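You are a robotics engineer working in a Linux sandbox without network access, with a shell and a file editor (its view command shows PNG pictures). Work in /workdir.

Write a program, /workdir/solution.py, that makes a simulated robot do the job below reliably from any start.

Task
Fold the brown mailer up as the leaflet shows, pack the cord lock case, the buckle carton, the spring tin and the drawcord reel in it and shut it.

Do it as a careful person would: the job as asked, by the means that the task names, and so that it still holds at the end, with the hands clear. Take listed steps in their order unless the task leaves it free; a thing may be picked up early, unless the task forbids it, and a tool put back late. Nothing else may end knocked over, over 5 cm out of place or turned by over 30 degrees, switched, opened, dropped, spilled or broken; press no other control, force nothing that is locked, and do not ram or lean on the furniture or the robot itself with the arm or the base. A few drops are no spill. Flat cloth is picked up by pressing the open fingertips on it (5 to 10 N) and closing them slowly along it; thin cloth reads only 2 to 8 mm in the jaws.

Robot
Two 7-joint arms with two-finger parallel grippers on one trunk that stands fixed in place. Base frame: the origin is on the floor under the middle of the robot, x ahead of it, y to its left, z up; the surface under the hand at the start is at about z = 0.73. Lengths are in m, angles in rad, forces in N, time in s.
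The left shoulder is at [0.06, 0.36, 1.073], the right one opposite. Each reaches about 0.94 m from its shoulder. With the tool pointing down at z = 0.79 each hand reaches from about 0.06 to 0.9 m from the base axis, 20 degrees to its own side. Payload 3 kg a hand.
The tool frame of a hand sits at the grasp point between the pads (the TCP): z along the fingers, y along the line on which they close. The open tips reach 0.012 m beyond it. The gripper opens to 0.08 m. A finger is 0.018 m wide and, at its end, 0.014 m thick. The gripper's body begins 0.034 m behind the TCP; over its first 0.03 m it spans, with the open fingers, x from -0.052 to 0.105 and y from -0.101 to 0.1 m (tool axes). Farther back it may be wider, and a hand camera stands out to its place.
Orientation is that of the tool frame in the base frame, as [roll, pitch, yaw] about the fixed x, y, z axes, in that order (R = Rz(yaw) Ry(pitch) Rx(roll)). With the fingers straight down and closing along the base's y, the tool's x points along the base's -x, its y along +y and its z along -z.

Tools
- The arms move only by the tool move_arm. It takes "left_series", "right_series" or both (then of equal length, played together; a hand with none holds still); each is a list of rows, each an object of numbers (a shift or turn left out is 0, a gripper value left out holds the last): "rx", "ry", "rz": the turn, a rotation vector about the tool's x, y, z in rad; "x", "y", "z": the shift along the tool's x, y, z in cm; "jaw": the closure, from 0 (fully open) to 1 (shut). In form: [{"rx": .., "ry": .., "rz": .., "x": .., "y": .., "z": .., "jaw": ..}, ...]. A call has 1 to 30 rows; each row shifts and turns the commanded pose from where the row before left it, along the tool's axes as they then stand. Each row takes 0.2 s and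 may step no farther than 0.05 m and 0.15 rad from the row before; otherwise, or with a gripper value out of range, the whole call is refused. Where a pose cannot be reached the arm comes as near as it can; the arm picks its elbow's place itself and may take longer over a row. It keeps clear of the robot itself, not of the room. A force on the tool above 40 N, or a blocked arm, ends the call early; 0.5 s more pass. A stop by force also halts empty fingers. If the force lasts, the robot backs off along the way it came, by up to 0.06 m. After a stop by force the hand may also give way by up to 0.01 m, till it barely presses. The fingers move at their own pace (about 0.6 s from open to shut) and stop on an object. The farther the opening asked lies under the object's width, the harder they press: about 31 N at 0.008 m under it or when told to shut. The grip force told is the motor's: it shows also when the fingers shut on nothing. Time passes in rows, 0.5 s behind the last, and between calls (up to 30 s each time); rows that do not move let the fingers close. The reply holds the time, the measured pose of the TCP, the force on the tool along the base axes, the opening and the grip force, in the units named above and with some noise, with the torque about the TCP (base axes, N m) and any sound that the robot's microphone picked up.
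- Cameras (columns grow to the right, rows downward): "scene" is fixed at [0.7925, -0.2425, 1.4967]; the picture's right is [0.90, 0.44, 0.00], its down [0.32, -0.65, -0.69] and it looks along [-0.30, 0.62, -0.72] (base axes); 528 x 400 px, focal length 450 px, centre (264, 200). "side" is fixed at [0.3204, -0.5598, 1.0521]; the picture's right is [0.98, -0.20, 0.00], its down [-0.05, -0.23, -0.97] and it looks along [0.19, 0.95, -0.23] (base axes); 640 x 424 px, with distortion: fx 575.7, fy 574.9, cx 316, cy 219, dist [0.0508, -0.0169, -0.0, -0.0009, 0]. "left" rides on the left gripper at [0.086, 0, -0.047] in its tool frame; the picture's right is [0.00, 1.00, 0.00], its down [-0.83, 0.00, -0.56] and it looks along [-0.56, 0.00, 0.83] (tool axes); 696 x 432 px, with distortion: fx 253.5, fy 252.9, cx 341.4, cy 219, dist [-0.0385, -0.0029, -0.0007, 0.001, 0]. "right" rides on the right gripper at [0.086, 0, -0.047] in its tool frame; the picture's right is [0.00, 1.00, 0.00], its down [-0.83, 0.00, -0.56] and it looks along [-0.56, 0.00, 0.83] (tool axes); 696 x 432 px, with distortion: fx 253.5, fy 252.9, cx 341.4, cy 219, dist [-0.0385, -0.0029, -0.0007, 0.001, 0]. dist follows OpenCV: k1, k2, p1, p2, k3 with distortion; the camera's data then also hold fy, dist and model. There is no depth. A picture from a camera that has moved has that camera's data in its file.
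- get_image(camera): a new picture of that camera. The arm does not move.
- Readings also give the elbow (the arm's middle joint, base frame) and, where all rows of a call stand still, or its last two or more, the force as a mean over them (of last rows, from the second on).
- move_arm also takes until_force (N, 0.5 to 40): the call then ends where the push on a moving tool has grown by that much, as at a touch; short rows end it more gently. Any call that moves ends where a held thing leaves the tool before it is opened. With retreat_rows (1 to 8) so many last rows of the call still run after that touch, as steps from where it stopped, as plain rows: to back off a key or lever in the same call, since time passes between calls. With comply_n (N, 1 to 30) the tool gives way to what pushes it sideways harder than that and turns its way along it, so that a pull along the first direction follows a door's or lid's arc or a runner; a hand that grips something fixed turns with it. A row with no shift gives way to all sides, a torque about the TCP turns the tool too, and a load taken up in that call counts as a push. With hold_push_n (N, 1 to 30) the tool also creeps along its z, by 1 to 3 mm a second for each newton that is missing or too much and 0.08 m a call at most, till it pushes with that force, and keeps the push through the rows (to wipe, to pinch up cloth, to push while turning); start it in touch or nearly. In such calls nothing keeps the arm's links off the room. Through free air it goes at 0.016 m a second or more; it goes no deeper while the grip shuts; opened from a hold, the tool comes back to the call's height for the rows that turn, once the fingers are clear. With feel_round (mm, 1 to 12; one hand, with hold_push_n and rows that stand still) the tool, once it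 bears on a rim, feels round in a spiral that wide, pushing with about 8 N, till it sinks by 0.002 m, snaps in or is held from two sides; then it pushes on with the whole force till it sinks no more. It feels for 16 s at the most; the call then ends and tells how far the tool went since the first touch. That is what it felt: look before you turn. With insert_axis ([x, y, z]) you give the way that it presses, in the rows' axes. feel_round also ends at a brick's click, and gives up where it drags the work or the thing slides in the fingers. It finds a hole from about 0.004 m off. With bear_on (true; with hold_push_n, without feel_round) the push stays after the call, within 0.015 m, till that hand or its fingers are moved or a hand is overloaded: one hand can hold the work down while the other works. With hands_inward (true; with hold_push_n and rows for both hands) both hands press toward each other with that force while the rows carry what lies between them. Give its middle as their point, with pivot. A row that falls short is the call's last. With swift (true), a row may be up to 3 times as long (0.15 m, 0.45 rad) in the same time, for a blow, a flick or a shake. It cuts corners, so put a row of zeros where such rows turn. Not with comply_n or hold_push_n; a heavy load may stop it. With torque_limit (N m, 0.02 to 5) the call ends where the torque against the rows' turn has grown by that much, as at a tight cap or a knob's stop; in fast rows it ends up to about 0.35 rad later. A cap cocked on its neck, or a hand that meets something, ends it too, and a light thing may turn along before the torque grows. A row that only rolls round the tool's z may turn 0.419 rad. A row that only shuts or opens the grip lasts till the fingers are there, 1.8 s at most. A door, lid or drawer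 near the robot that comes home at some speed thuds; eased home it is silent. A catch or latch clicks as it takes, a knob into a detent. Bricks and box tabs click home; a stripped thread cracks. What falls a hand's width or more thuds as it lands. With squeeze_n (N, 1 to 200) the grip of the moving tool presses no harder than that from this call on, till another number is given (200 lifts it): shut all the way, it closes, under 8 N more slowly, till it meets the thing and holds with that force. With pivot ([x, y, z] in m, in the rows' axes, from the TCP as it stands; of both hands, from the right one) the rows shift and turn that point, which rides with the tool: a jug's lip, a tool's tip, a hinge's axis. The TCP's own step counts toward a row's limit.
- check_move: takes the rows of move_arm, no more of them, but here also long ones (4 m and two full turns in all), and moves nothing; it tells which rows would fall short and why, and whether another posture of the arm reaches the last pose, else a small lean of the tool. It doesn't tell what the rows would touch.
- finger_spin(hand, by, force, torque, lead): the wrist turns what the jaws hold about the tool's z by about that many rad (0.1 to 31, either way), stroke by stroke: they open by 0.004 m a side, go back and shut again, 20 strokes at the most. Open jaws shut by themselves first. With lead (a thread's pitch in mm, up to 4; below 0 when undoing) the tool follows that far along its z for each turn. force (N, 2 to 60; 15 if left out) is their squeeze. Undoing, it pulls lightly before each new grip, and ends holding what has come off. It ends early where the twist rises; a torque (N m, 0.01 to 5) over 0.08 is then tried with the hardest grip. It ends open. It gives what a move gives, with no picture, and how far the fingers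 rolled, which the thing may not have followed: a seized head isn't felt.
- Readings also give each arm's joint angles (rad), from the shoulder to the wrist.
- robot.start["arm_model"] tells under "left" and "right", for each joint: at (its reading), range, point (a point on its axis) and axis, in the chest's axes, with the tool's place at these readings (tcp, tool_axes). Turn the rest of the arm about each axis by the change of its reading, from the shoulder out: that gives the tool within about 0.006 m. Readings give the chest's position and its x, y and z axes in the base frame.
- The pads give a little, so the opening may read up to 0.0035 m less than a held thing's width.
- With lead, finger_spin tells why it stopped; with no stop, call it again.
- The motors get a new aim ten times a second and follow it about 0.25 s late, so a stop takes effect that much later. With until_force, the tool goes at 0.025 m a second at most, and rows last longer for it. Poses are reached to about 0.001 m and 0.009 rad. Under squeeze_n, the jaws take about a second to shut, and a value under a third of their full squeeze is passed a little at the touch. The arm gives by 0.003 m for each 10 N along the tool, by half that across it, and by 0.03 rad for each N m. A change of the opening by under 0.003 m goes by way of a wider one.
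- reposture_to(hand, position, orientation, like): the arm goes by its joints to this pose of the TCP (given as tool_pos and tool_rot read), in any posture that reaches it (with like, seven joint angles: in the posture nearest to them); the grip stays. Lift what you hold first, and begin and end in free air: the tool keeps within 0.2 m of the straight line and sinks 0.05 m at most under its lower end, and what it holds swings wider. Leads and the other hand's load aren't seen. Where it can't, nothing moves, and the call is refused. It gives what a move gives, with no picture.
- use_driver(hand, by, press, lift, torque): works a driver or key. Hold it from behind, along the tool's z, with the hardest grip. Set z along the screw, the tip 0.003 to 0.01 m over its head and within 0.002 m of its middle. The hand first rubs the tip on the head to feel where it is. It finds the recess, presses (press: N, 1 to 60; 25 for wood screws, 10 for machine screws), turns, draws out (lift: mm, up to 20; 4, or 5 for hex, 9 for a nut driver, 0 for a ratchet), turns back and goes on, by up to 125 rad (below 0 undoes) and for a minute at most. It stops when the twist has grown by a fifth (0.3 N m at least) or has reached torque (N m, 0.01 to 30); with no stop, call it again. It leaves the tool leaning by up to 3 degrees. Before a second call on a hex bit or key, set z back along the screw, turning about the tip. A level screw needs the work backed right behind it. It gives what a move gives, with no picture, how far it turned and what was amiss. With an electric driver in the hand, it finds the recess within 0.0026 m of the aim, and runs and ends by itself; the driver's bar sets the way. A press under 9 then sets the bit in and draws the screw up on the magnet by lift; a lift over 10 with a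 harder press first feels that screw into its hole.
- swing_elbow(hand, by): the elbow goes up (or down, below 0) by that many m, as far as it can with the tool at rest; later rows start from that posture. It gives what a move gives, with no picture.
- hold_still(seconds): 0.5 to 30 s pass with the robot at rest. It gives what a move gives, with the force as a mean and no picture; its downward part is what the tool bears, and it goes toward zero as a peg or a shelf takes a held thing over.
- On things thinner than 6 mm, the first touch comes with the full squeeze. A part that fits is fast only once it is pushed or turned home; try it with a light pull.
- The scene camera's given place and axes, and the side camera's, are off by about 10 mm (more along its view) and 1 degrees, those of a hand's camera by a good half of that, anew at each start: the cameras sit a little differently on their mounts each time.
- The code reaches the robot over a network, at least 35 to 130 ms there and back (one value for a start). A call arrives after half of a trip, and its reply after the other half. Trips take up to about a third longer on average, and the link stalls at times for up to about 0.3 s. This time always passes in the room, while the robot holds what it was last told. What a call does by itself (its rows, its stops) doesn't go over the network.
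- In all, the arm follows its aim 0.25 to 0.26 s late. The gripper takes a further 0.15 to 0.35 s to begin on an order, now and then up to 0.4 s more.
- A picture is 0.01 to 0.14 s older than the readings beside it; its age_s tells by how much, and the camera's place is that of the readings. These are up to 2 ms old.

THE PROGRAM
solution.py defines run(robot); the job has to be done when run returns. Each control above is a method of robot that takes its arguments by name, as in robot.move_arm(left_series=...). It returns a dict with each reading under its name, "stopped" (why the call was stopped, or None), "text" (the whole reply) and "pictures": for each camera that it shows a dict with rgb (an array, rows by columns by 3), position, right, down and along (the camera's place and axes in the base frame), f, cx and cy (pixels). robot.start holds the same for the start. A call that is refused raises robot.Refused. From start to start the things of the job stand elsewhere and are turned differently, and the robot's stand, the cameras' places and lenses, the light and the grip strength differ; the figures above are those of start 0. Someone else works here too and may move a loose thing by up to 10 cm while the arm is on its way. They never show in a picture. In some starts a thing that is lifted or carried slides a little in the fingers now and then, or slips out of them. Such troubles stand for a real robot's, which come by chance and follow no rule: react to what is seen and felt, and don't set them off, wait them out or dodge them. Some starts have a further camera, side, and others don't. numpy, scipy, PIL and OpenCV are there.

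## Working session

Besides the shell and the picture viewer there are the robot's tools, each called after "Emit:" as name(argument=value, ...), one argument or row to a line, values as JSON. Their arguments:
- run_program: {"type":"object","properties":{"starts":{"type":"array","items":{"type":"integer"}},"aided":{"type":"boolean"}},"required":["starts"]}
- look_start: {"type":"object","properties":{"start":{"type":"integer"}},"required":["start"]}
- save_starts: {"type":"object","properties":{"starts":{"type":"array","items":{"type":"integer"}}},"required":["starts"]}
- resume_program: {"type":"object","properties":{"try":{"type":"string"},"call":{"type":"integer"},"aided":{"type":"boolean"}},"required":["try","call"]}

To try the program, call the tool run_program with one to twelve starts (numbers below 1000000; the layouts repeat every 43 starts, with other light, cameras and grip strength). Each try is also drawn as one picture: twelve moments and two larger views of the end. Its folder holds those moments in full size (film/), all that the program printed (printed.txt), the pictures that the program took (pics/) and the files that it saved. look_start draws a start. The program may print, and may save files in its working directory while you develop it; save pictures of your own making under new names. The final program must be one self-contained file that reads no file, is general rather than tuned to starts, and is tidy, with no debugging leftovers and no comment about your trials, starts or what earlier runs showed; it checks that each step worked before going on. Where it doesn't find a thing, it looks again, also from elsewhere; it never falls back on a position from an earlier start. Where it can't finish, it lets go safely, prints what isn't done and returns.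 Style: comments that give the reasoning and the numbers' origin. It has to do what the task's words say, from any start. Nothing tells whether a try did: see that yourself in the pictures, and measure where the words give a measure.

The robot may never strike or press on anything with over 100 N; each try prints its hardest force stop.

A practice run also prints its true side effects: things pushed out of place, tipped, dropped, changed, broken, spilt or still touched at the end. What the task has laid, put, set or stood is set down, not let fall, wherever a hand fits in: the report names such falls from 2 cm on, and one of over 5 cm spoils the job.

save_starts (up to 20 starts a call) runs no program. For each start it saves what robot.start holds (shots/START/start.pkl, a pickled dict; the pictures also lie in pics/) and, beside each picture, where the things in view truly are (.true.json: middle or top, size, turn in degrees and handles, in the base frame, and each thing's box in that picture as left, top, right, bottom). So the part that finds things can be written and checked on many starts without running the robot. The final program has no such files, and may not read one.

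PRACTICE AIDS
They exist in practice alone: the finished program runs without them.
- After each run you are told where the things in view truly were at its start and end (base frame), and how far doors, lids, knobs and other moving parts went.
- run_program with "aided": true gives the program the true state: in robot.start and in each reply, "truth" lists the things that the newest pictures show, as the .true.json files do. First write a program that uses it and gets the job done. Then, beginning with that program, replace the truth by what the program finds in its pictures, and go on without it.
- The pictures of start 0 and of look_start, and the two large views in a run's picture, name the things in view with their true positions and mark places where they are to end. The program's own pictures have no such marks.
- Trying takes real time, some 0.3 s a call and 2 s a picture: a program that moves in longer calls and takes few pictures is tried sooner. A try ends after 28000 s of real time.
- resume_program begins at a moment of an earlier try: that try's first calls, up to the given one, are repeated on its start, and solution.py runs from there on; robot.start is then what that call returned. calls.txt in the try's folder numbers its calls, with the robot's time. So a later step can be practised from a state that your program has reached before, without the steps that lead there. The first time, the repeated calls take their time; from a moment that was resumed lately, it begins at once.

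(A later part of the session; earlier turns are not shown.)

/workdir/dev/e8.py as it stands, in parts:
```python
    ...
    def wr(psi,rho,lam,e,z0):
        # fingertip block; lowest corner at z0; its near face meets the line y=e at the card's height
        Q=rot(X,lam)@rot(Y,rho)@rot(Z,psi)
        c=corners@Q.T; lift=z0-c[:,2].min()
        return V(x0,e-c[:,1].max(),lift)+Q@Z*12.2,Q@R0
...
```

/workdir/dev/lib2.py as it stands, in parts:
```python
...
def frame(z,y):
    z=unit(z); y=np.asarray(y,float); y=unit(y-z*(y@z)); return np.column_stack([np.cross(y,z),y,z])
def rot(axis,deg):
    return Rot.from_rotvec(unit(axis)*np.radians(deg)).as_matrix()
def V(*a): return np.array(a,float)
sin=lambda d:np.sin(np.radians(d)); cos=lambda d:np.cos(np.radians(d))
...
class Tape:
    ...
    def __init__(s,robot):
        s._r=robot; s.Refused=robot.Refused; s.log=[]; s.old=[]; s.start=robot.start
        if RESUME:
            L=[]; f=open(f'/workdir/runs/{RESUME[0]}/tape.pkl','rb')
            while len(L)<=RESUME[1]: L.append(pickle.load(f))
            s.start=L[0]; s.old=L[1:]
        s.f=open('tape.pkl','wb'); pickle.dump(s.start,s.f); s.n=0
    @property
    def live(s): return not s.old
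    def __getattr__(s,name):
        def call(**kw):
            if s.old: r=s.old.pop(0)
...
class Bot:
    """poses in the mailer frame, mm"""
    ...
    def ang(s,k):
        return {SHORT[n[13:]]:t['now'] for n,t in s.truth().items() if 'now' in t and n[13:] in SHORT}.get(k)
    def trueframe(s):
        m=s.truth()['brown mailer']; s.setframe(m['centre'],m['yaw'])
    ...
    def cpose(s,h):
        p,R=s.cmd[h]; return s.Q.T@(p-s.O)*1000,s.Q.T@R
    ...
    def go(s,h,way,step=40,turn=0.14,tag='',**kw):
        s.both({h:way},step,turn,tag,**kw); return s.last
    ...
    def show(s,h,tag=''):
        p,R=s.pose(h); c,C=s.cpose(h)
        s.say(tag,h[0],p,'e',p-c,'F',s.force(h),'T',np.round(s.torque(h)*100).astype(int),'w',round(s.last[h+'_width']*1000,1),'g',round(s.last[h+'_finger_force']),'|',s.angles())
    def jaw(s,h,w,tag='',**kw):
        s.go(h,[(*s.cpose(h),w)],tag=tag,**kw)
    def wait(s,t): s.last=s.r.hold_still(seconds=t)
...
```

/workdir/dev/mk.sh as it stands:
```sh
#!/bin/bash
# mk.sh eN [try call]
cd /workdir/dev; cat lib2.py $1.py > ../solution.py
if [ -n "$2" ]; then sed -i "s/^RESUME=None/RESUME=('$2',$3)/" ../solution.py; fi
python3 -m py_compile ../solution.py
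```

Emit:
run_program(
  starts=[0],
  aided=true,
)

```text
start 0: the program ran to its end; ended at 34 s after 22 calls; force stops 0; side effects: sample box is still touched; sample box back is still touched; sample box left side is still touched; picture: runs/024_start0/film.png
truly, at the start (base frame, m): brown mailer middle [0.448, 0.131, 0.731], turned -64.0 degrees; cord lock case middle [0.448, 0.426, 0.741], turned 75.0 degrees; brown mailer inside top [0.451, 0.133, 0.733], turned -64.0 degrees; buckle carton middle [0.6, 0.409, 0.74], turned -19.0 degrees; spring tin middle [0.742, 0.546, 0.74], turned 11.0 degrees; drawcord reel middle [0.36, 0.527, 0.74], turned 147.0 degrees; brown mailer right outer wall middle [0.501, 0.021, 0.731], turned to -0.0 degrees (shut 90.0, open 0.0); brown mailer right wall top middle [0.515, -0.008, 0.731], turned to 0.0 degrees (shut 90.0, open 0.0); brown mailer right front ear middle [0.422, -0.008, 0.731], turned to -0.0 degrees (shut 90.0, open 0.0); brown mailer right back ear middle [0.572, 0.065, 0.731], turned to 0.0 degrees (shut 90.0, open 0.0); brown mailer right inner wall middle [0.529, -0.037, 0.731], turned to 0.0 degrees (shut 90.0, open 0.0); brown mailer front wall middle [0.372, 0.095, 0.731], turned to 0.0 degrees (shut 90.0, open 0.0); brown mailer back wall middle [0.524, 0.168, 0.731], turned to -0.0 degrees (shut 90.0, open 0.0); brown mailer right lid wing middle [0.644, 0.112, 0.731], turned to 0.0 degrees (shut 90.0, open 0.0); brown mailer lid middle [0.598, 0.204, 0.731], turned to -0.0 degrees (shut 90.0, open 0.0); liner ring middle [0.475, -0.165, 0.75], turned -90.0 degrees
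truly, at the end (base frame, m): brown mailer middle [0.451, 0.133, 0.731], turned -63.0 degrees; cord lock case middle [0.448, 0.426, 0.741], turned 75.0 degrees; brown mailer inside top [0.455, 0.135, 0.733], turned -63.0 degrees; buckle carton middle [0.6, 0.409, 0.74], turned -19.0 degrees; spring tin middle [0.742, 0.546, 0.74], turned 11.0 degrees; drawcord reel middle [0.36, 0.527, 0.74], turned 147.0 degrees; brown mailer back wall middle [0.527, 0.171, 0.731], turned to -0.0 degrees (shut 90.0, open 0.0); brown mailer front wall middle [0.379, 0.096, 0.746], turned to 29.2 degrees (shut 90.0, open 0.0); brown mailer left back ear middle [0.473, 0.272, 0.732], turned to 0.3 degrees (shut 90.0, open 0.0); brown mailer right front ear middle [0.432, -0.005, 0.745], turned to -0.0 degrees (shut 90.0, open 0.0); brown mailer left outer wall middle [0.396, 0.242, 0.731], turned to 0.0 degrees (shut 90.0, open 0.0); brown mailer lid middle [0.6, 0.209, 0.732], turned to 0.1 degrees (shut 90.0, open 0.0); brown mailer left wall top middle [0.381, 0.271, 0.731], turned to 0.0 degrees (shut 90.0, open 0.0); brown mailer right back ear middle [0.577, 0.069, 0.732], turned to 0.1 degrees (shut 90.0, open 0.0); brown mailer left lid wing middle [0.554, 0.301, 0.732], turned to 0.1 degrees (shut 90.0, open 0.0); brown mailer left front ear middle [0.328, 0.199, 0.745], turned to 0.0 degrees (shut 90.0, open 0.0)
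truly, parts that move: brown mailer right outer wall turns from 90 (shut) to 0 (open) degrees: -0 at the start, -0 to -0 on the way, 0 at the end; brown mailer right wall top turns from 90 (shut) to 0 (open) degrees: 0 at the start, 0 to 0 on the way, 0 at the end; brown mailer right front ear turns from 90 (shut) to 0 (open) degrees: -0 at the start, -0 to -0 on the way, -0 at the end; brown mailer right back ear turns from 90 (shut) to 0 (open) degrees: 0 at the start, 0 to 0.1 on the way, 0.1 at the end; brown mailer right inner wall turns from 90 (shut) to 0 (open) degrees: 0 at the start, 0 to 0 on the way, 0 at the end; brown mailer front wall turns from 90 (shut) to 0 (open) degrees: 0 at the start, 0 to 63.8 on the way, 29.2 at the end; brown mailer back wall turns from 90 (shut) to 0 (open) degrees: -0 at the start, -0 to -0 on the way, -0 at the end; brown mailer right lid wing turns from 90 (shut) to 0 (open) degrees: 0 at the start, 0 to 0 on the way, 0 at the end
[4] hold l [-24.1  44.6  17.8] e [ 0.9 -0.4  8.8] F [ 0.  -4.7 24.8] T [-12  10   1] w 79.8 g 0 |  M(0,0,1) y-64 t0
cam right [ 0. -1.  0.]
[7] down r [  35.4 -131.8   12.7] e [ 0.4 -0.6  0.6] F [ 1.2 -1.7  2.4] T [-5 -5  1] w 0.0 g 22 |  M(0,0,1) y-64 t0
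[8] in r [  35.  -123.5   13. ] e [-0.  -3.8  0.4] F [ 1.  -8.9  3. ] T [-8  3  9] w 0.0 g 22 |  M(0,0,1) y-64 t0
[9] (-8, 5, 3, -108.5, 0) r [  36.  -123.    13.7] e [-0.1 -3.2 -0.1] F [ 0.4 -8.4  3.4] T [-13  -1   6] w 0.0 g 22 | F=2 M(-1,0,1) y-64 t0
[10] (-8, 11, 5, -108, 0) r [  36.7 -122.9   15. ] e [-0.6 -3.3 -0.2] F [ 1.6 -7.4  1.5] T [-9 -2  1] w 0.0 g 21 | F=5 M(-1,0,1) y-64 t0
[11] (0, 11, 6, -108, 0) r [  36.8 -122.5   15.3] e [-0.5 -4.1 -0.1] F [ 0.4 -9.3  3. ] T [-12  -4  -5] w 0.0 g 22 | F=5 M(-1,0,1) y-64 t0
[12] (8, 11, 7, -107.5, 0) r [  37.5 -123.1   15.5] e [ 0.2 -3.2 -0. ] F [ 2.4 -7.2  2.4] T [-13  -5 -13] w 0.0 g 22 | F=6 M(-1,0,1) y-64 t0
[13] (8, 8, 15, -106.5, 0) r [  36.9 -123.9   15.3] e [ 0.2 -3.4 -0.2] F [ 2.  -7.1  2.8] T [ -9   1 -12] w 0.0 g 22 | F=7 M(-0,1,1) y-64 t0
[14] (8, 4, 24, -104, 0) r [  36.9 -123.6   14.8] e [ 1.  -4.4 -0.1] F [ 1.3 -9.3  2. ] T [ -9   1 -12] w 0.0 g 21 | F=9 M(-0,1,1) y-64 t0
[15] (4, 0, 25, -100, 3) r [  37.  -119.9   16.6] e [ 2.  -5.7 -1.6] F [  3.8 -12.3  -2. ] T [ -4   1 -12] w 0.0 g 22 | F=12 M(-0,4,1) y-63 t0
[17] th30 r [  36.2 -115.    30.2] e [ 1.2 -4.6 -1.1] F [  3.1 -10.7   0.8] T [-7 -1  3] w 0.0 g 21 | F=26 M(-0,4,1) y-63 t0
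[18] th45 r [  35.  -106.8   40.4] e [ 0.  -4.  -0.8] F [ 0.4 -6.  -0.1] T [0 1 3] w 0.0 g 22 | F=40 M(-0,4,1) y-63 t0
[19] th60 r [ 35.  -95.9  48.8] e [-0.  -3.1 -0. ] F [ 0.9 -5.3  0.2] T [0 1 4] w 0.0 g 22 | F=55 M(-0,4,1) y-63 t0
[20] th70 r [ 34.8 -87.4  52.6] e [-0.2 -2.2  0.2] F [-1.9 -2.2 -1.2] T [-2 -4  2] w 0.0 g 22 | F=64 M(-0,4,1) y-63 t0
[22] free r [  35.7 -136.6   52.1] e [ 0.7 -1.4 -0.3] F [ 0.9  0.9 -0.7] T [-3 -2 -5] w 0.0 g 22 | F=29 M(-0,4,1) y-63 t0
```

```bash
cd /workdir; cat >> dev/e8.py <<'E'
    b.wait(3); b.show('right','3s')
    p,R=b.cpose('left'); b.go('left',[(p+[0,0,20],R),(p+[0,30,20],R)],step=15); b.go('left',[(p+[0,30,0],R)]*2,step=4,tag='hold')
    b.trueframe()
    def tip(t,r=48): return wr(0,0,25,-55.5-r*cos(t)-1.5*sin(t),r*sin(t)-7.6)
    b.go('right',[tip(20)],step=8)
    b.go('right',[tip(t) for t in range(25,96,5)]+[tip(95)]*2,step=4,tag='95')
    b.go('right',[tip(t) for t in range(95,25,-10)],step=10,tag='free')
    b.go('right',[tip(t) for t in range(35,96,10)]+[tip(95)]*2,step=10,tag='95')
    b.wait(20)
    b.go('right',[tip(t) for t in range(95,25,-10)],step=10,tag='free after 20s')
    p,R=b.cpose('right'); b.go('right',[(p+[0,-40,0],R),(p+[150,-40,150],R)])
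    p,R=b.cpose('left'); b.go('left',[(p+[0,0,60],R),(p+[0,0,120],frame(-Z,Y))],tag='off')
    b.trueframe()
    def pin(t,r=45): 
        Q=rot(X,90-t); return V(-35,-55.5,1.5)+Q@Z*r,Q@frame(-Z,Y)
    b.go('left',[(*pin(55,110),40),pin(55,70)]); b.go('left',[pin(55)],step=8)
    b.jaw('left',0,tag='pinch')
    for top in (90,110,130):
        b.go('left',[pin(t) for t in range(55,top+1,5)]+[pin(top)]*4,tag=f'to{top}')
        for t in (top-15,top-30,top-45):
            b.go('left',[pin(t)]*5,turn=0.09,tag=f'back{t}')
        b.jaw('left',40,tag='open'); b.jaw('left',0)
    b.jaw('left',40,tag='open'); b.wait(20); b.show('left')
E
dev/mk.sh e8 024_start0 22
```

```text
(no output)
```

Emit:
resume_program(
  try="024_start0",
  call=22,
  aided=true,
)

```text
start 0: the program ran to its end; ended at 144 s after 35 calls; force stops 1, the hardest at 40 N; side effects: none; picture: runs/025_start0/film.png
truly, at the start (base frame, m): brown mailer middle [0.448, 0.131, 0.731], turned -64.0 degrees; cord lock case middle [0.448, 0.426, 0.741], turned 75.0 degrees; brown mailer inside top [0.451, 0.133, 0.733], turned -64.0 degrees; buckle carton middle [0.6, 0.409, 0.74], turned -19.0 degrees; spring tin middle [0.742, 0.546, 0.74], turned 11.0 degrees; drawcord reel middle [0.36, 0.527, 0.74], turned 147.0 degrees; brown mailer right outer wall middle [0.501, 0.021, 0.731], turned to -0.0 degrees (shut 90.0, open 0.0); brown mailer right wall top middle [0.515, -0.008, 0.731], turned to 0.0 degrees (shut 90.0, open 0.0); brown mailer right front ear middle [0.422, -0.008, 0.731], turned to -0.0 degrees (shut 90.0, open 0.0); brown mailer right back ear middle [0.572, 0.065, 0.731], turned to 0.0 degrees (shut 90.0, open 0.0); brown mailer right inner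 wall middle [0.529, -0.037, 0.731], turned to 0.0 degrees (shut 90.0, open 0.0); brown mailer front wall middle [0.372, 0.095, 0.731], turned to 0.0 degrees (shut 90.0, open 0.0); brown mailer back wall middle [0.524, 0.168, 0.731], turned to -0.0 degrees (shut 90.0, open 0.0); brown mailer right lid wing middle [0.644, 0.112, 0.731], turned to 0.0 degrees (shut 90.0, open 0.0); brown mailer lid middle [0.598, 0.204, 0.731], turned to -0.0 degrees (shut 90.0, open 0.0); liner ring middle [0.475, -0.165, 0.75], turned -90.0 degrees
truly, at the end (base frame, m): brown mailer middle [0.451, 0.132, 0.732], turned -63.0 degrees; cord lock case middle [0.448, 0.426, 0.741], turned 75.0 degrees; brown mailer inside top [0.454, 0.133, 0.733], turned -63.0 degrees; buckle carton middle [0.6, 0.409, 0.74], turned -19.0 degrees; spring tin middle [0.742, 0.546, 0.74], turned 11.0 degrees; drawcord reel middle [0.36, 0.527, 0.74], turned 147.0 degrees; brown mailer front wall middle [0.376, 0.094, 0.732], turned to 0.3 degrees (shut 90.0, open 0.0); brown mailer left front ear middle [0.325, 0.197, 0.732], turned to 0.0 degrees (shut 90.0, open 0.0); brown mailer left outer wall middle [0.396, 0.241, 0.732], turned to 0.0 degrees (shut 90.0, open 0.0); brown mailer left wall top middle [0.381, 0.27, 0.732], turned to 0.0 degrees (shut 90.0, open 0.0); brown mailer back wall middle [0.527, 0.17, 0.732], turned to -0.0 degrees (shut 90.0, open 0.0); brown mailer right front ear middle [0.428, -0.008, 0.732], turned to -0.0 degrees (shut 90.0, open 0.0); brown mailer left back ear middle [0.474, 0.271, 0.732], turned to 0.1 degrees (shut 90.0, open 0.0); brown mailer left inner wall middle [0.367, 0.298, 0.732], turned to -0.0 degrees (shut 90.0, open 0.0); brown mailer right outer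 wall middle [0.506, 0.022, 0.732], turned to 0.0 degrees (shut 90.0, open 0.0); liner ring middle [0.475, -0.165, 0.75], turned -90.0 degrees
truly, parts that move: brown mailer right outer wall turns from 90 (shut) to 0 (open) degrees: -0 at the start, -0 to -0 on the way, 0 at the end; brown mailer right wall top turns from 90 (shut) to 0 (open) degrees: 0 at the start, 0 to 0 on the way, -0 at the end; brown mailer right front ear turns from 90 (shut) to 0 (open) degrees: -0 at the start, -0 to -0 on the way, -0 at the end; brown mailer right back ear turns from 90 (shut) to 0 (open) degrees: 0 at the start, 0 to 0.1 on the way, 0.1 at the end; brown mailer right inner wall turns from 90 (shut) to 0 (open) degrees: 0 at the start, 0 to 0 on the way, 0 at the end; brown mailer front wall turns from 90 (shut) to 0 (open) degrees: 0 at the start, 0 to 1.2 on the way, 0.3 at the end; brown mailer back wall turns from 90 (shut) to 0 (open) degrees: -0 at the start, -0 to -0 on the way, -0 at the end; brown mailer right lid wing turns from 90 (shut) to 0 (open) degrees: 0 at the start, 0 to 0.1 on the way, 0.1 at the end
1) y-63 t0
[29] free r [  34.4 -111.8   33.2] e [-0.6 -2.8 -1.6] F [-0.1  0.3  0.5] T [2 0 1] w 0.0 g 22 |  M(0,0,1) y-63 t0
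[30] 95 r [ 34.2 -67.8  53.4] e [-0.8 -1.7 -1.7] F [-0.4 -0.  -0.6] T [-1 -2 -3] w 0.0 g 22 |  M(0,0,1) y-63 t0
[32] free after 20s r [  34.2 -112.2   34.8] e [-0.8 -3.2  0. ] F [ 0.6 -0.1 -0.5] T [-4  0  1] w 0.0 g 21 |  M(0,0,1) y-63 t0
[34] off l [-23.7  73.3 136.9] e [0.4 1.  7.9] F [ 0.7 -0.7 -0.6] T [-1  3 -1] w 79.8 g 0 |  M(0,0,2) y-63 t0
[37] pinch l [-35.8 -81.9  46.6] e [-0.8 -0.6  8.2] F [-0.  -0.1  0.9] T [-3  1 -2] w 0.0 g 25 |  M(0,0,2) y-63 t0
[38] to90 l [-34.5 -55.8  55. ] e [ 0.5 -0.3  8.5] F [ 0.2 -0.2  0.4] T [-4  0 -1] w 0.0 g 24 |  M(0,0,2) y-63 t0
[39] back75 l [-34.3 -66.6  53.1] e [0.7 0.5 8.1] F [0.7 0.1 0.4] T [0 0 2] w 0.0 g 24 |  M(0,0,2) y-63 t0
[40] back60 l [-34.4 -77.5  48.8] e [0.6 0.5 8.3] F [-0.4  0.  -0.1] T [ 0 -1 -2] w 0.0 g 24 |  M(0,0,2) y-63 t0
[41] back45 l [-34.3 -86.3  42.4] e [0.7 1.  9.1] F [-0.3 -0.2  0.2] T [2 2 2] w 0.0 g 24 |  M(0,0,2) y-63 t0
[42] open l [-34.3 -86.8  42.5] e [0.7 0.6 9.2] F [-0.1  0.4  0.5] T [2 0 0] w 39.7 g 0 |  M(0,0,2) y-63 t0
[44] to110 l [-35.1 -40.5  52.3] e [-0.1 -0.4  8.5] F [-0.4  0.3  0.3] T [-1 -2 -2] w 0.0 g 24 |  M(0,0,2) y-63 t0
[45] back95 l [-34.7 -51.6  53.7] e [0.3 0.  7.4] F [ 0.  -0.6 -0.4] T [ 1  4 -2] w 0.0 g 24 |  M(0,0,2) y-63 t0
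[46] back80 l [-35.3 -62.3  53.4] e [-0.3  1.1  7.6] F [0.4 0.4 0. ] T [ 0 -2  1] w 0.0 g 25 |  M(0,0,2) y-63 t0
[47] back65 l [-35.1 -73.8  50.4] e [-0.1  0.7  8.1] F [0.2 0.6 0.1] T [3 2 0] w 0.0 g 24 |  M(0,0,2) y-63 t0
[48] open l [-35.1 -73.8  50.5] e [-0.1  0.7  8.2] F [-0.8  0.3  0.2] T [-2  1  1] w 40.0 g 0 |  M(0,0,2) y-63 t0
[50] to130 l [-34.1 -26.5  44.1] e [0.9 0.  8.1] F [ 0.   0.1 -0.4] T [ 1 -2  2] w 0.1 g 24 |  M(0,0,2) y-63 t0
[51] back115 l [-34.7 -36.5  50.1] e [ 0.3 -0.1  7.8] F [-0.3  0.1  0.7] T [3 1 1] w 0.1 g 24 |  M(0,0,2) y-63 t0
[52] back100 l [-34.  -48.4  53.7] e [ 1.  -0.7  7.9] F [-0.6  1.1  0.6] T [-4 -1 -2] w 0.1 g 24 |  M(0,0,2) y-63 t0
[53] back85 l [-34.2 -59.4  53.7] e [ 0.8 -0.   7.4] F [ 0.7 -0.7  0.1] T [ 3  2 -1] w 0.1 g 24 |  M(0,0,2) y-63 t0
[54] open l [-34.2 -59.4  53.7] e [ 0.8 -0.   7.4] F [-0.2 -0.8 -0.7] T [ 1  0 -1] w 39.9 g 0 |  M(0,0,2) y-63 t0
[56] open l [-34.2 -59.4  53.7] e [ 0.8 -0.   7.4] F [-0.4  0.2  0.1] T [ 0 -4 -2] w 39.9 g 0 |  M(0,0,2) y-63 t0
[57]  l [-34.2 -59.4  53.7] e [ 0.8 -0.   7.4] F [-0.3  0.3  0.2] T [0 4 2] w 39.9 g 0 |  M(0,0,2) y-63 t0
```

```bash
cd /workdir; head -8 runs/025_start0/printed.txt; paste <(head -26 runs/024_start0/calls.txt) <(head -26 runs/025_start0/calls.txt)
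```

```text
cam right [ 0. -1.  0.]
[22] free r [  35.7 -136.6   52.1] e [ 0.7 -1.4 -0.3] F [ 0.9  0.9 -0.7] T [-3 -2 -5] w 0.0 g 22 | F=29 M(-0,4,1) y-63 t0
[23] 3s r [  34.6 -138.    51.3] e [-0.4 -2.8 -1.1] F [-0.  -0.5  0.4] T [-1  2 -1] w 0.0 g 22 |  M(0,3,1) y-63 t0
[25] hold l [-25.1  76.2  18.2] e [-0.1  1.2  9.2] F [-1.5  1.3  3.9] T [ 0 -3 -3] w 79.8 g 0 |  M(0,3,1) y-63 t0
[28] 95 r [ 33.6 -68.9  53.4] e [-1.4 -2.8 -1.7] F [-0.6 -0.5  0.6] T [-5 -1  1] w 0.0 g 22 |  M(0,0,1) y-63 t0
[29] free r [  34.4 -111.8   33.2] e [-0.6 -2.8 -1.6] F [-0.1  0.3  0.5] T [2 0 1] w 0.0 g 22 |  M(0,0,1) y-63 t0
[30] 95 r [ 34.2 -67.8  53.4] e [-0.8 -1.7 -1.7] F [-0.4 -0.  -0.6] T [-1 -2 -3] w 0.0 g 22 |  M(0,0,1) y-63 t0
[32] free after 20s r [  34.2 -112.2   34.8] e [-0.8 -3.2  0. ] F [ 0.6 -0.1 -0.5] T [-4  0  1] w 0.0 g 21 |  M(0,0,1) y-63 t0
1 1.5 s move_arm	1 1.5 s move_arm
2 4.6 s move_arm	2 4.6 s move_arm
3 6.0 s move_arm	3 6.0 s move_arm
4 8.0 s move_arm	4 8.0 s move_arm
5 10.0 s move_arm	5 10.0 s move_arm
6 11.1 s move_arm	6 11.2 s move_arm
7 12.7 s move_arm	7 12.8 s move_arm
8 14.7 s move_arm	8 14.7 s move_arm
9 15.9 s move_arm	9 16.1 s move_arm
10 17.2 s move_arm	10 17.4 s move_arm
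11 18.8 s move_arm	11 19.0 s move_arm
12 20.4 s move_arm	12 20.6 s move_arm
13 22.0 s move_arm	13 22.1 s move_arm
14 23.6 s move_arm	14 23.7 s move_arm
15 25.1 s move_arm	15 25.4 s move_arm
16 25.2 s get_image	16 25.4 s get_image
17 27.0 s move_arm	17 27.2 s move_arm
18 28.8 s move_arm	18 29.0 s move_arm
19 30.6 s move_arm	19 30.8 s move_arm
20 32.1 s move_arm	20 32.3 s move_arm
21 32.2 s get_image	21 32.4 s get_image
22 34.2 s move_arm	22 34.4 s move_arm
	23 38.0 s hold_still
	24 39.4 s move_arm
	25 41.2 s move_arm
	26 42.7 s move_arm
```

View /workdir/runs/025_start0/film.png

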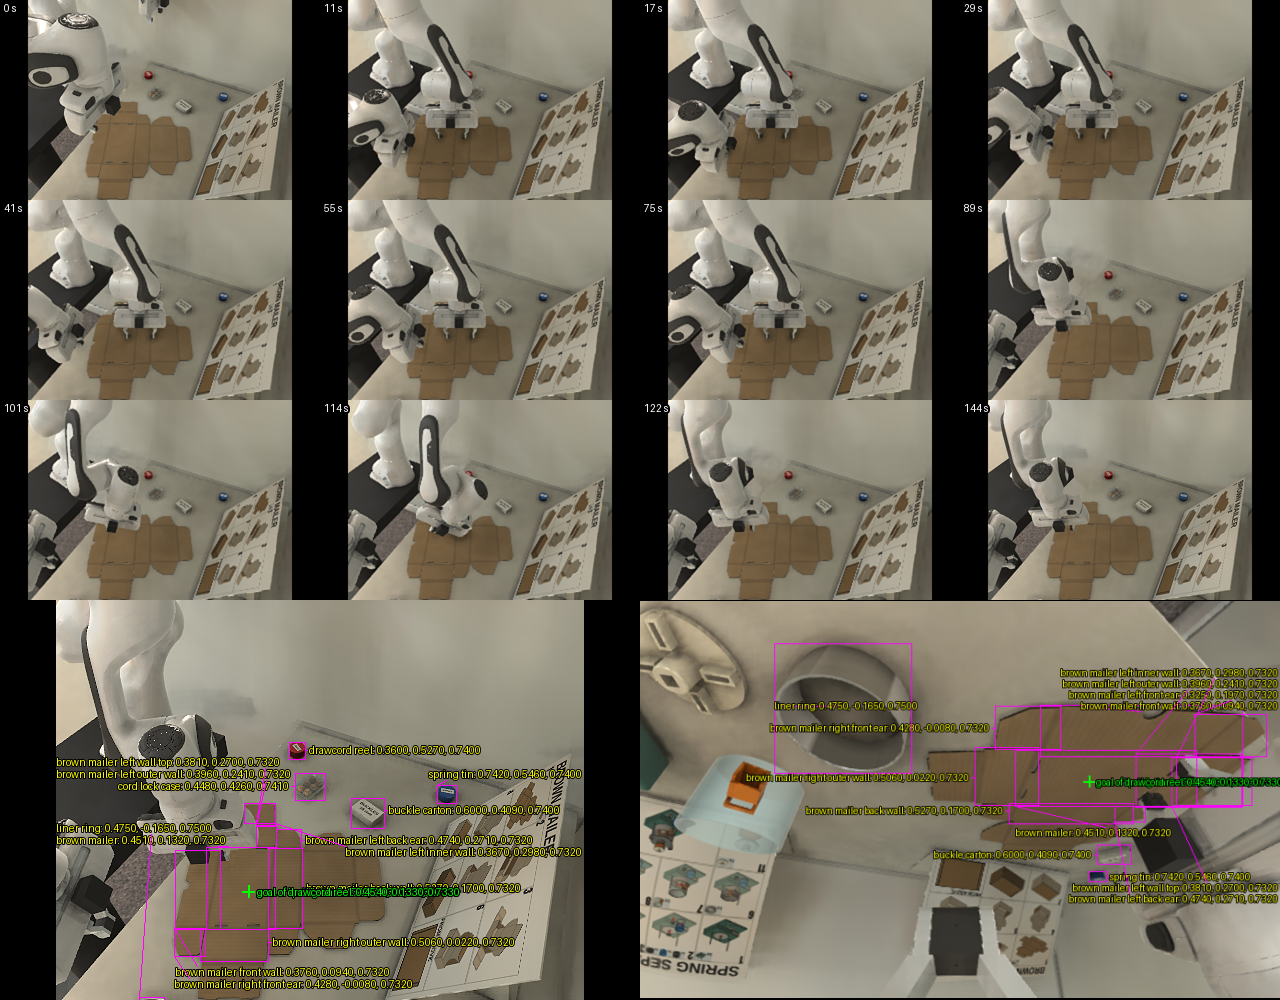

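```bash
cd /workdir; python3 - <<'E'
s=open('dev/lib2.py').read()
s=s.replace("""            s.start=L[0]; s.old=L[1:]
""","""            s.start=L[0]; s.old=L[1:]
            d=[np.round((np.array(robot.start[h+'_tool_pos'])-L[-1][h+'_tool_pos'])*1000,1) for h in('left','right')]
            print('resume diff',d,robot.start['clock'],L[-1]['clock'])
            if max(np.abs(x).max() for x in d)>2.5: raise SystemExit('diverged')
            if 'truth' in robot.start: s.old[-1]=dict(s.old[-1],truth=robot.start['truth'])
""")
open('dev/lib2.py','w').write(s)
E
cat > dev/e9.py <<'E'
def run(robot):
    b=Bot(robot); b.trueframe()
    RL=rot(Y,-35)@frame(-Z,Y)
    b.go('right',[([150,-130,250],frame(-Z,-X),0)])
    b.go('left',[([-80,60,200],RL,80),([-40,60,50],RL)])
    R0=frame(-Z,-X)
    x0=35
    corners=np.array([[sx*13.5,sy*9,0] for sx in(-1,1) for sy in(-1,1)])
    def wr(psi,rho,lam,e,z0):
        Q=rot(X,lam)@rot(Y,rho)@rot(Z,psi)
        c=corners@Q.T; lift=z0-c[:,2].min()
        return V(x0,e-c[:,1].max(),lift)+Q@Z*12.2,Q@R0
    ps=-8
    b.go('right',[(wr(ps,0,2,-125,100)[0],R0)])
    for k in range(4):
        b.trueframe()
        b.go('left',[([-25,70,23],RL)],step=8)
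        b.go('left',[([-25,70,10],RL)]*2,step=3,tag='hold')
        b.go('right',[wr(ps,0,2,-122,20)]); b.go('right',[wr(ps,0,2,-120,4)],step=6)
        b.go('right',[wr(ps,0,2,-120,0)]*2+[wr(ps,0,2,-109.5,0)],step=2,tag='in')
        b.go('right',[wr(*a) for a in ((ps,5,3,-109.5,0),(ps,11,5,-109,0),(0,11,6,-109,0),(8,11,7,-108.5,0),(8,8,15,-107.5,0),(8,4,24,-105,0),(4,0,25,-102,3))],step=1.5,turn=0.035,tag='wriggle')
        if b.ang('F')>8: break
        b.go('right',[wr(ps,0,2,-122,20)],step=5)
    def tip(t,r=48): return wr(0,0,25,-55.5-r*cos(t)-1.5*sin(t),r*sin(t)-7.6)
    b.go('right',[tip(t) for t in range(20,96,5)]+[tip(95)]*2,step=4,tag='95')
    b.go('right',[tip(t) for t in range(95,25,-10)],step=10,tag='free')
    b.go('right',[tip(t) for t in range(35,96,10)]+[tip(95)]*2,step=10,tag='95')
    b.wait(20)
    b.go('right',[tip(t) for t in range(95,25,-10)],step=10,tag='free after 20s')
    p,R=b.cpose('right'); b.go('right',[(p+[0,-40,0],R),(p+[150,-40,150],R)])
    p,R=b.cpose('left'); b.go('left',[(p+[0,0,60],R),(p+[0,0,120],frame(-Z,Y))],tag='off')
    b.trueframe()
    def pin(t,r=45): 
        Q=rot(X,90-t); return V(-35,-55.5,1.5)+Q@Z*r,Q@frame(-Z,Y)
    b.go('left',[(*pin(55,110),40),pin(55,70)]); b.go('left',[pin(55)],step=8)
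    b.jaw('left',0,tag='pinch'); lo=55
    for top in (90,110,130):
        b.go('left',[pin(t) for t in range(lo,top+1,5)]+[pin(top)]*4,tag=f'to{top}')
        lo=max(55,top-55)
        for t in (top-15,lo):
            b.go('left',[pin(t)]*5,turn=0.09,tag=f'back{t}')
        b.jaw('left',40,tag='open'); b.jaw('left',0)
    b.jaw('left',40,tag='open'); b.wait(10); b.show('left')
E
dev/mk.sh e9
```

```text
(no output)
```

Emit:
run_program(
  starts=[0],
  aided=true,
)

```text
start 0: the program ran to its end; ended at 112 s after 38 calls; force stops 0; side effects: none; picture: runs/026_start0/film.png
truly, at the start (base frame, m): brown mailer middle [0.448, 0.131, 0.731], turned -64.0 degrees; cord lock case middle [0.448, 0.426, 0.741], turned 75.0 degrees; brown mailer inside top [0.451, 0.133, 0.733], turned -64.0 degrees; buckle carton middle [0.6, 0.409, 0.74], turned -19.0 degrees; spring tin middle [0.742, 0.546, 0.74], turned 11.0 degrees; drawcord reel middle [0.36, 0.527, 0.74], turned 147.0 degrees; brown mailer right outer wall middle [0.501, 0.021, 0.731], turned to -0.0 degrees (shut 90.0, open 0.0); brown mailer right wall top middle [0.515, -0.008, 0.731], turned to 0.0 degrees (shut 90.0, open 0.0); brown mailer right front ear middle [0.422, -0.008, 0.731], turned to -0.0 degrees (shut 90.0, open 0.0); brown mailer right back ear middle [0.572, 0.065, 0.731], turned to 0.0 degrees (shut 90.0, open 0.0); brown mailer right inner wall middle [0.529, -0.037, 0.731], turned to 0.0 degrees (shut 90.0, open 0.0); brown mailer front wall middle [0.372, 0.095, 0.731], turned to 0.0 degrees (shut 90.0, open 0.0); brown mailer back wall middle [0.524, 0.168, 0.731], turned to -0.0 degrees (shut 90.0, open 0.0); brown mailer right lid wing middle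 [0.644, 0.112, 0.731], turned to 0.0 degrees (shut 90.0, open 0.0); brown mailer lid middle [0.598, 0.204, 0.731], turned to -0.0 degrees (shut 90.0, open 0.0); liner ring middle [0.475, -0.165, 0.75], turned -90.0 degrees
truly, at the end (base frame, m): brown mailer middle [0.449, 0.132, 0.732], turned -63.0 degrees; cord lock case middle [0.448, 0.426, 0.741], turned 75.0 degrees; brown mailer inside top [0.453, 0.134, 0.733], turned -63.0 degrees; buckle carton middle [0.6, 0.409, 0.74], turned -19.0 degrees; spring tin middle [0.742, 0.546, 0.74], turned 11.0 degrees; drawcord reel middle [0.36, 0.527, 0.74], turned 147.0 degrees; brown mailer front wall middle [0.391, 0.102, 0.758], turned to 69.2 degrees (shut 90.0, open 0.0); brown mailer left front ear middle [0.339, 0.204, 0.757], turned to -0.1 degrees (shut 90.0, open 0.0); brown mailer left outer wall middle [0.393, 0.241, 0.732], turned to 0.3 degrees (shut 90.0, open 0.0); brown mailer right front ear middle [0.443, 0.001, 0.757], turned to -0.0 degrees (shut 90.0, open 0.0); brown mailer left wall top middle [0.379, 0.27, 0.732], turned to -0.0 degrees (shut 90.0, open 0.0); brown mailer back wall middle [0.524, 0.171, 0.732], turned to 0.0 degrees (shut 90.0, open 0.0); brown mailer left inner wall middle [0.364, 0.298, 0.732], turned to -0.0 degrees (shut 90.0, open 0.0); brown mailer right outer wall middle [0.505, 0.023, 0.732], turned to 0.1 degrees (shut 90.0, open 0.0); brown mailer left back ear middle [0.471, 0.272, 0.732], turned to 0.3 degrees (shut 90.0, open 0.0); liner ring middle [0.475, -0.165, 0.75], turned -90.0 degrees
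truly, parts that move: brown mailer right outer wall turns from 90 (shut) to 0 (open) degrees: -0 at the start, -0 to 0.2 on the way, 0.1 at the end; brown mailer right wall top turns from 90 (shut) to 0 (open) degrees: 0 at the start, 0 to 0 on the way, 0 at the end; brown mailer right front ear turns from 90 (shut) to 0 (open) degrees: -0 at the start, -0 to -0 on the way, -0 at the end; brown mailer right back ear turns from 90 (shut) to 0 (open) degrees: 0 at the start, 0 to 0.1 on the way, 0.1 at the end; brown mailer right inner wall turns from 90 (shut) to 0 (open) degrees: 0 at the start, 0 to 0 on the way, 0 at the end; brown mailer front wall turns from 90 (shut) to 0 (open) degrees: 0 at the start, 0 to 132.1 on the way, 69.2 at the end; brown mailer back wall turns from 90 (shut) to 0 (open) degrees: -0 at the start, -0.1 to 0.1 on the way, 0 at the end; brown mailer right lid wing turns from 90 (shut) to 0 (open) degrees: 0 at the start, 0 to 0.1 on the way, 0.1 at the end
.4   16.4] e [ 2.3 -4.3 -1.8] F [  3.2 -10.7  -1.8] T [ -7  -3 -12] w 0.0 g 22 | F=10 M(1,4,2) y-63 t0
[12] 95 r [ 35.4 -67.8  54.5] e [ 0.4 -1.6 -0.6] F [ 0.5 -4.6  1.2] T [-3  1  3] w 0.0 g 22 | F=87 M(1,4,1) y-63 t0
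[13] free r [  35.4 -110.8   33.4] e [ 0.4 -1.8 -1.4] F [-1.2 -0.2 -0.6] T [6 5 1] w 0.0 g 22 | F=44 M(1,4,1) y-63 t0
[14] 95 r [ 35.4 -66.8  55.6] e [ 0.4 -0.7  0.5] F [-0.1 -3.3  0.4] T [-2  0  3] w 0.0 g 22 | F=89 M(1,4,1) y-63 t0
[16] free after 20s r [  35.7 -108.8   33.4] e [ 0.7  0.2 -1.4] F [-0.3 -0.3 -1.2] T [2 0 1] w 0.0 g 22 | F=51 M(1,4,1) y-63 t0
[18] off l [-25.4  69.7 129.6] e [-0.4 -0.3 -0.4] F [-0.4  0.6  1.3] T [-3 -3 -3] w 79.8 g 0 | F=51 M(1,2,2) y-63 t0
[21] pinch l [-35.8 -81.7  39.4] e [-0.8 -0.3  1. ] F [ 1.1 -0.1 -0.2] T [ 5 -6 -1] w 2.8 g 31 | F=54 M(-0,1,2) y-63 t0
[22] to90 l [-35.  -55.3  48.6] e [-0.   0.2  2.1] F [-1.2  0.9  5. ] T [ 18 -39  -5] w 2.5 g 31 | F=89 M(0,1,1) y-63 t0
[23] back75 l [-35.5 -67.2  47. ] e [-0.5 -0.1  2. ] F [-1.6  0.7  6.3] T [16  1 -2] w 2.5 g 31 | F=74 M(-0,1,1) y-63 t0
[24] back55 l [-35.4 -82.   39.8] e [-0.4 -0.7  1.4] F [-0.8 -0.2  4.1] T [11 20 12] w 2.5 g 31 | F=54 M(-1,2,2) y-63 t0
[25] open l [-35.7 -82.   39.8] e [-0.7 -0.7  1.4] F [ 0.1 -0.4 -0.3] T [ 2 -3 -2] w 39.3 g 0 | F=51 M(-1,15,2) y-63 t0
[27] to110 l [-32.8 -34.9  53. ] e [2.2 5.2 9.2] F [-0.6  5.2 21.5] T [ 8 18 -1] w 2.8 g 31 | F=109 M(0,3,1) y-63 t0
[28] back95 l [-32.7 -48.6  55.7] e [2.3 2.9 9.4] F [-2.   1.2 22.6] T [10 16 -4] w 2.8 g 30 | F=94 M(0,3,1) y-63 t0
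[29] back55 l [-33.  -84.5  44.3] e [ 2.  -3.2  5.9] F [ 2.6 -5.9 18.2] T [ 31 -20 -17] w 2.9 g 31 | F=52 M(0,4,2) y-63 t0
[30] open l [-32.6 -84.9  45.6] e [ 2.4 -3.5  7.2] F [ 0.7 -0.5  0.7] T [ 4 -1  0] w 39.5 g 0 | F=54 M(0,3,2) y-63 t0
[32] to130 l [-33.5 -22.6  41.7] e [1.5 3.9 5.7] F [-1.3  6.1 18.4] T [-26   2  -8] w 2.8 g 31 | F=132 M(-1,-4,1) y-63 t0
[33] back115 l [-33.8 -34.1  49.4] e [1.2 2.4 7.1] F [-2.2  4.3 23.1] T [-28  16 -12] w 2.8 g 31 | F=118 M(-1,-4,1) y-63 t0
[34] back75 l [-33.5 -70.6  53.7] e [ 1.5 -3.4  8.7] F [-4.2 -6.5 22.7] T [ -5 -23  -2] w 2.4 g 31 | F=76 M(-2,-1,2) y-63 t0
[35] open l [-33.7 -70.6  53.6] e [ 1.3 -3.4  8.6] F [ 0.6 -0.1  0.8] T [-1  0 -3] w 39.7 g 0 | F=69 M(-2,-1,2) y-63 t0
[37] open l [-33.4 -70.6  54.6] e [ 1.6 -3.5  9.6] F [0.8 0.  0.2] T [ 0 -2 -1] w 39.7 g 0 | F=69 M(-1,-0,2) y-63 t0
[38]  l [-33.4 -70.6  54.6] e [ 1.6 -3.5  9.6] F [ 0.2 -0.5  0.7] T [-4 -1  1] w 39.7 g 0 | F=69 M(-1,-0,2) y-63 t0
```

```bash
cd /workdir; python3 - <<'E'
s=open('dev/e9.py').read()
i=s.index("    p,R=b.cpose('right'); b.go('right',[(p+[0,-40,0],R)")
s=s[:i]+'''    for n in (1,2,3):
        b.go('right',[tip(t) for t in range(35,96,10)]+[tip(95)]*2,step=10,tag='95')
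        for _ in range(n): b.wait(30)
        b.go('right',[tip(t) for t in range(95,25,-10)],step=10,tag=f'free after {30*n}s')
    b.wait(30); b.show('right','30 s later')
    p,R=b.cpose('right'); b.go('right',[(p+[0,-40,0],R),(p+[150,-40,150],R)])
    p,R=b.cpose('left'); b.go('left',[(p+[0,0,60],R),(p+[0,0,120],frame(-Z,Y))])
    b.trueframe()
    def pin(t,r=48): 
        Q=rot(X,90-t); return V(-35,-55.5,1.5)+Q@Z*r,Q@frame(-Z,Y)
    lo=int(b.ang('F'))
    b.go('left',[(*pin(lo,110),40),pin(lo,70)]); b.go('left',[pin(lo)],step=8)
    b.jaw('left',0,tag='pinch')
    b.go('left',[pin(t) for t in range(lo,131,5)]+[pin(135)]*2,tag='135')
    b.go('left',[pin(t) for t in range(130,74,-5)],tag='75')
    b.jaw('left',30,tag='open')
    b.go('left',[pin(75,100)])
    # push with the outer finger
    b.trueframe()
    R=frame(-Z,-X); 
    if b.cmd['left'][1][:,1]@(b.Q@R)[:,1]<0: R=frame(-Z,X)
    b.go('left',[([-35,-120,120],R,0),([-35,-100,60],R)])
    b.go('right',[([150,60,150],rot(Y,35)@frame(-Z,-Y),80),([60,70,40],rot(Y,35)@frame(-Z,-Y))])
    b.go('right',[([60,70,23],rot(Y,35)@frame(-Z,-Y))],step=8);b.go('right',[([60,70,12],rot(Y,35)@frame(-Z,-Y))]*2,step=3,tag='hold')
    R=rot(X,15)@R
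    def P(t,r=45): return V(-35,-55.5-r*cos(t)-1.5*sin(t)-(9 if t<180 else 0),r*sin(t)-1.5*cos(t)+12.2),R
    b.go('left',[P(t) for t in range(70,131,5)],step=5,tag='130')
    p,Q=b.cpose('right'); b.go('right',[(p+[30,0,60],Q),(p+[200,0,150],Q)],tag='hold off')
    for top in (150,165,178):
        b.go('left',[P(t) for t in range(top-15,top+1,5)]+[P(top)],step=3,tag=f'{top}')
    b.go('left',[P(t) for t in range(175,74,-5)],step=5,tag='free')
'''
open('dev/e9.py','w').write(s)
E
dev/mk.sh e9 026_start0 16
```

```text
(no output)
```

Emit:
resume_program(
  try="026_start0",
  call=16,
  aided=true,
)

```text
start 0: the program ran to its end; ended at 327 s after 32 calls; force stops 3, the hardest at 44 N; side effects: sample box front is still touched; picture: runs/027_start0/film.png
truly, at the start (base frame, m): brown mailer middle [0.448, 0.131, 0.731], turned -64.0 degrees; cord lock case middle [0.448, 0.426, 0.741], turned 75.0 degrees; brown mailer inside top [0.451, 0.133, 0.733], turned -64.0 degrees; buckle carton middle [0.6, 0.409, 0.74], turned -19.0 degrees; spring tin middle [0.742, 0.546, 0.74], turned 11.0 degrees; drawcord reel middle [0.36, 0.527, 0.74], turned 147.0 degrees; brown mailer right outer wall middle [0.501, 0.021, 0.731], turned to -0.0 degrees (shut 90.0, open 0.0); brown mailer right wall top middle [0.515, -0.008, 0.731], turned to 0.0 degrees (shut 90.0, open 0.0); brown mailer right front ear middle [0.422, -0.008, 0.731], turned to -0.0 degrees (shut 90.0, open 0.0); brown mailer right back ear middle [0.572, 0.065, 0.731], turned to 0.0 degrees (shut 90.0, open 0.0); brown mailer right inner wall middle [0.529, -0.037, 0.731], turned to 0.0 degrees (shut 90.0, open 0.0); brown mailer front wall middle [0.372, 0.095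, 0.731], turned to 0.0 degrees (shut 90.0, open 0.0); brown mailer back wall middle [0.524, 0.168, 0.731], turned to -0.0 degrees (shut 90.0, open 0.0); brown mailer right lid wing middle [0.644, 0.112, 0.731], turned to 0.0 degrees (shut 90.0, open 0.0); brown mailer lid middle [0.598, 0.204, 0.731], turned to -0.0 degrees (shut 90.0, open 0.0); liner ring middle [0.475, -0.165, 0.75], turned -90.0 degrees
truly, at the end (base frame, m): brown mailer middle [0.468, 0.136, 0.731], turned -68.0 degrees; cord lock case middle [0.448, 0.426, 0.741], turned 75.0 degrees; brown mailer inside top [0.472, 0.137, 0.733], turned -68.0 degrees; buckle carton middle [0.6, 0.409, 0.74], turned -19.0 degrees; spring tin middle [0.742, 0.546, 0.74], turned 11.0 degrees; drawcord reel middle [0.36, 0.527, 0.74], turned 147.0 degrees; brown mailer front wall middle [0.438, 0.124, 0.749], turned to 142.5 degrees (shut 90.0, open 0.0); brown mailer left front ear middle [0.391, 0.227, 0.753], turned to -14.8 degrees (shut 90.0, open 0.0); brown mailer left outer wall middle [0.422, 0.249, 0.732], turned to 0.2 degrees (shut 90.0, open 0.0); brown mailer back wall middle [0.547, 0.167, 0.731], turned to 0.0 degrees (shut 90.0, open 0.0); brown mailer left wall top middle [0.41, 0.279, 0.732], turned to -0.0 degrees (shut 90.0, open 0.0); brown mailer right front ear middle [0.476, 0.017, 0.753], turned to -14.8 degrees (shut 90.0, open 0.0); brown mailer left back ear middle [0.503, 0.273, 0.732], turned to 0.2 degrees (shut 90.0, open 0.0); brown mailer left inner wall middle [0.398, 0.309, 0.732], turned to -0.0 degrees (shut 90.0, open 0.0); brown mailer right outer wall middle [0.514, 0.022, 0.732], turned to 0.0 degrees (shut 90.0, open 0.0); brown mailer right inner wall middle [0.538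, -0.037, 0.732], turned to 0.0 degrees (shut 90.0, open 0.0)
truly, parts that move: brown mailer right outer wall turns from 90 (shut) to 0 (open) degrees: -0 at the start, -0 to 0.1 on the way, 0 at the end; brown mailer right wall top turns from 90 (shut) to 0 (open) degrees: 0 at the start, 0 to 0 on the way, -0 at the end; brown mailer right front ear turns from 90 (shut) to 0 (open) degrees: -0 at the start, -18.2 to -0 on the way, -14.8 at the end; brown mailer right back ear turns from 90 (shut) to 0 (open) degrees: 0 at the start, 0 to 0.1 on the way, 0.1 at the end; brown mailer right inner wall turns from 90 (shut) to 0 (open) degrees: 0 at the start, 0 to 0 on the way, 0 at the end; brown mailer front wall turns from 90 (shut) to 0 (open) degrees: 0 at the start, 0 to 145.1 on the way, 142.5 at the end; brown mailer back wall turns from 90 (shut) to 0 (open) degrees: -0 at the start, -0 to 0.2 on the way, 0 at the end; brown mailer right lid wing turns from 90 (shut) to 0 (open) degrees: 0 at the start, 0 to 0.1 on the way, 0.1 at the end
 | F=52 M(1,4,1) y-63 t0
[20] 95 r [ 35.1 -67.   54.3] e [ 0.1 -0.8 -0.8] F [ 0.  -2.7 -0.2] T [1 2 1] w 0.0 g 22 | F=89 M(1,4,1) y-63 t0
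[23] free after 60s r [  36.  -109.7   35.3] e [ 1.  -0.7  0.5] F [0.6 0.6 0.1] T [ 0 -2  1] w 0.0 g 22 | F=52 M(1,4,1) y-63 t0
[24] 95 r [ 35.6 -67.4  54.4] e [ 0.6 -1.3 -0.7] F [-0.3 -2.2  0.8] T [1 0 8] w 0.0 g 22 | F=88 M(1,4,1) y-63 t0
[28] free after 90s r [  36.4 -109.5   34.3] e [ 1.4 -0.5 -0.5] F [ 0.4 -0.2  0.2] T [-5 -1 -1] w 0.0 g 22 | F=52 M(1,4,1) y-63 t0
[29] 30 s later r [  36.3 -109.5   34.4] e [ 1.3 -0.5 -0.4] F [ 0.2 -0.3  0.3] T [4 3 2] w 0.0 g 22 | F=52 M(0,3,1) y-63 t0
[34] pinch l [-34.9 -86.5  39.3] e [ 0.1 -0.8  0.5] F [-0.2 -1.1  0.5] T [ 4  0 -1] w 2.8 g 31 | F=51 M(0,0,2) y-63 t0
[35] STOP stopped in row 19 (left hand): the force on the tool passed its limit at 40 N (the readings are from after the stop); the commanded pose is now the measured one
[35] 135 l [-34.7 -22.9  39.2] e [0. 0. 0.] F [0.6 0.1 1.4] T [15 12 -9] w 2.9 g 32 | F=131 M(0,0,2) y-63 t0
[36] 75 l [-34.8 -69.   49.5] e [ 0.2 -1.1  1.6] F [ 1.4 -0.9  4. ] T [  0 -27 -14] w 2.9 g 31 | F=75 M(-0,-1,2) y-63 t0
[37] open l [-34.8 -69.4  49.5] e [ 0.2 -1.4  1.6] F [ 0.9 -0.5 -0.6] T [-1 -3  0] w 30.1 g 0 | F=67 M(-0,-1,2) y-63 t0
[42] hold r [63.6 71.7 18. ] e [3.6 1.7 6. ] F [ 1.2 -6.2 17.8] T [-7 -3  1] w 79.5 g 0 | F=67 M(0,0,2) y-63 t0
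[43] 130 l [-34.4 -42.2  52.1] e [ 0.6 -5.5  4.5] F [ -2.9 -15.7  16.6] T [ 1 -4  1] w 0.3 g 25 | F=117 M(-1,5,1) y-64 t0
[44] hold off r [262.   70.6 162.3] e [2.  0.6 0.3] F [-0.   0.1  0. ] T [-4  0  0] w 79.9 g 0 | F=118 rfe=-1 M(1,9,1) y-68 t0
[45] 150 l [-33.6 -26.5  38.5] e [ 1.4 -0.3  2.5] F [ 0.4 -2.3  6.9] T [ 3 -8 -1] w 0.3 g 24 | F=137 lfe=-3 rfe=-3 M(1,11,1) y-68 t0
[46] 165 l [-33.  -22.3  33.7] e [ 2.  -0.9  8.4] F [-4.1 -2.5 27.6] T [32 -6  8] w 0.3 g 24 | F=145 lfe=-16 rfe=-16 M(1,11,1) y-68 t0
[47] STOP stopped in row 6 (left hand): the force on the tool passed its limit at 41 N (the readings are from after the stop); the commanded pose is now the measured one
[47] 178 l [-32.  -20.4  34.6] e [0. 0. 0.] F [1.9 0.  8.2] T [ 9 -6 -1] w 0.5 g 0 | F=144 lfe=-18 rfe=-18 M(4,15,1) y-68 t0
[48] STOP stopped in row 5 (left hand): the force on the tool passed its limit at 44 N (the readings are from after the stop); the commanded pose is now the measured one
[48] free l [-31.  -18.5  34.1] e [0. 0. 0.] F [ 1.4 -0.4  8.6] T [ 11 -10   0] w 0.2 g 0 | F=142 lfe=-15 rfe=-15 M(5,18,1) y-68 t0
```

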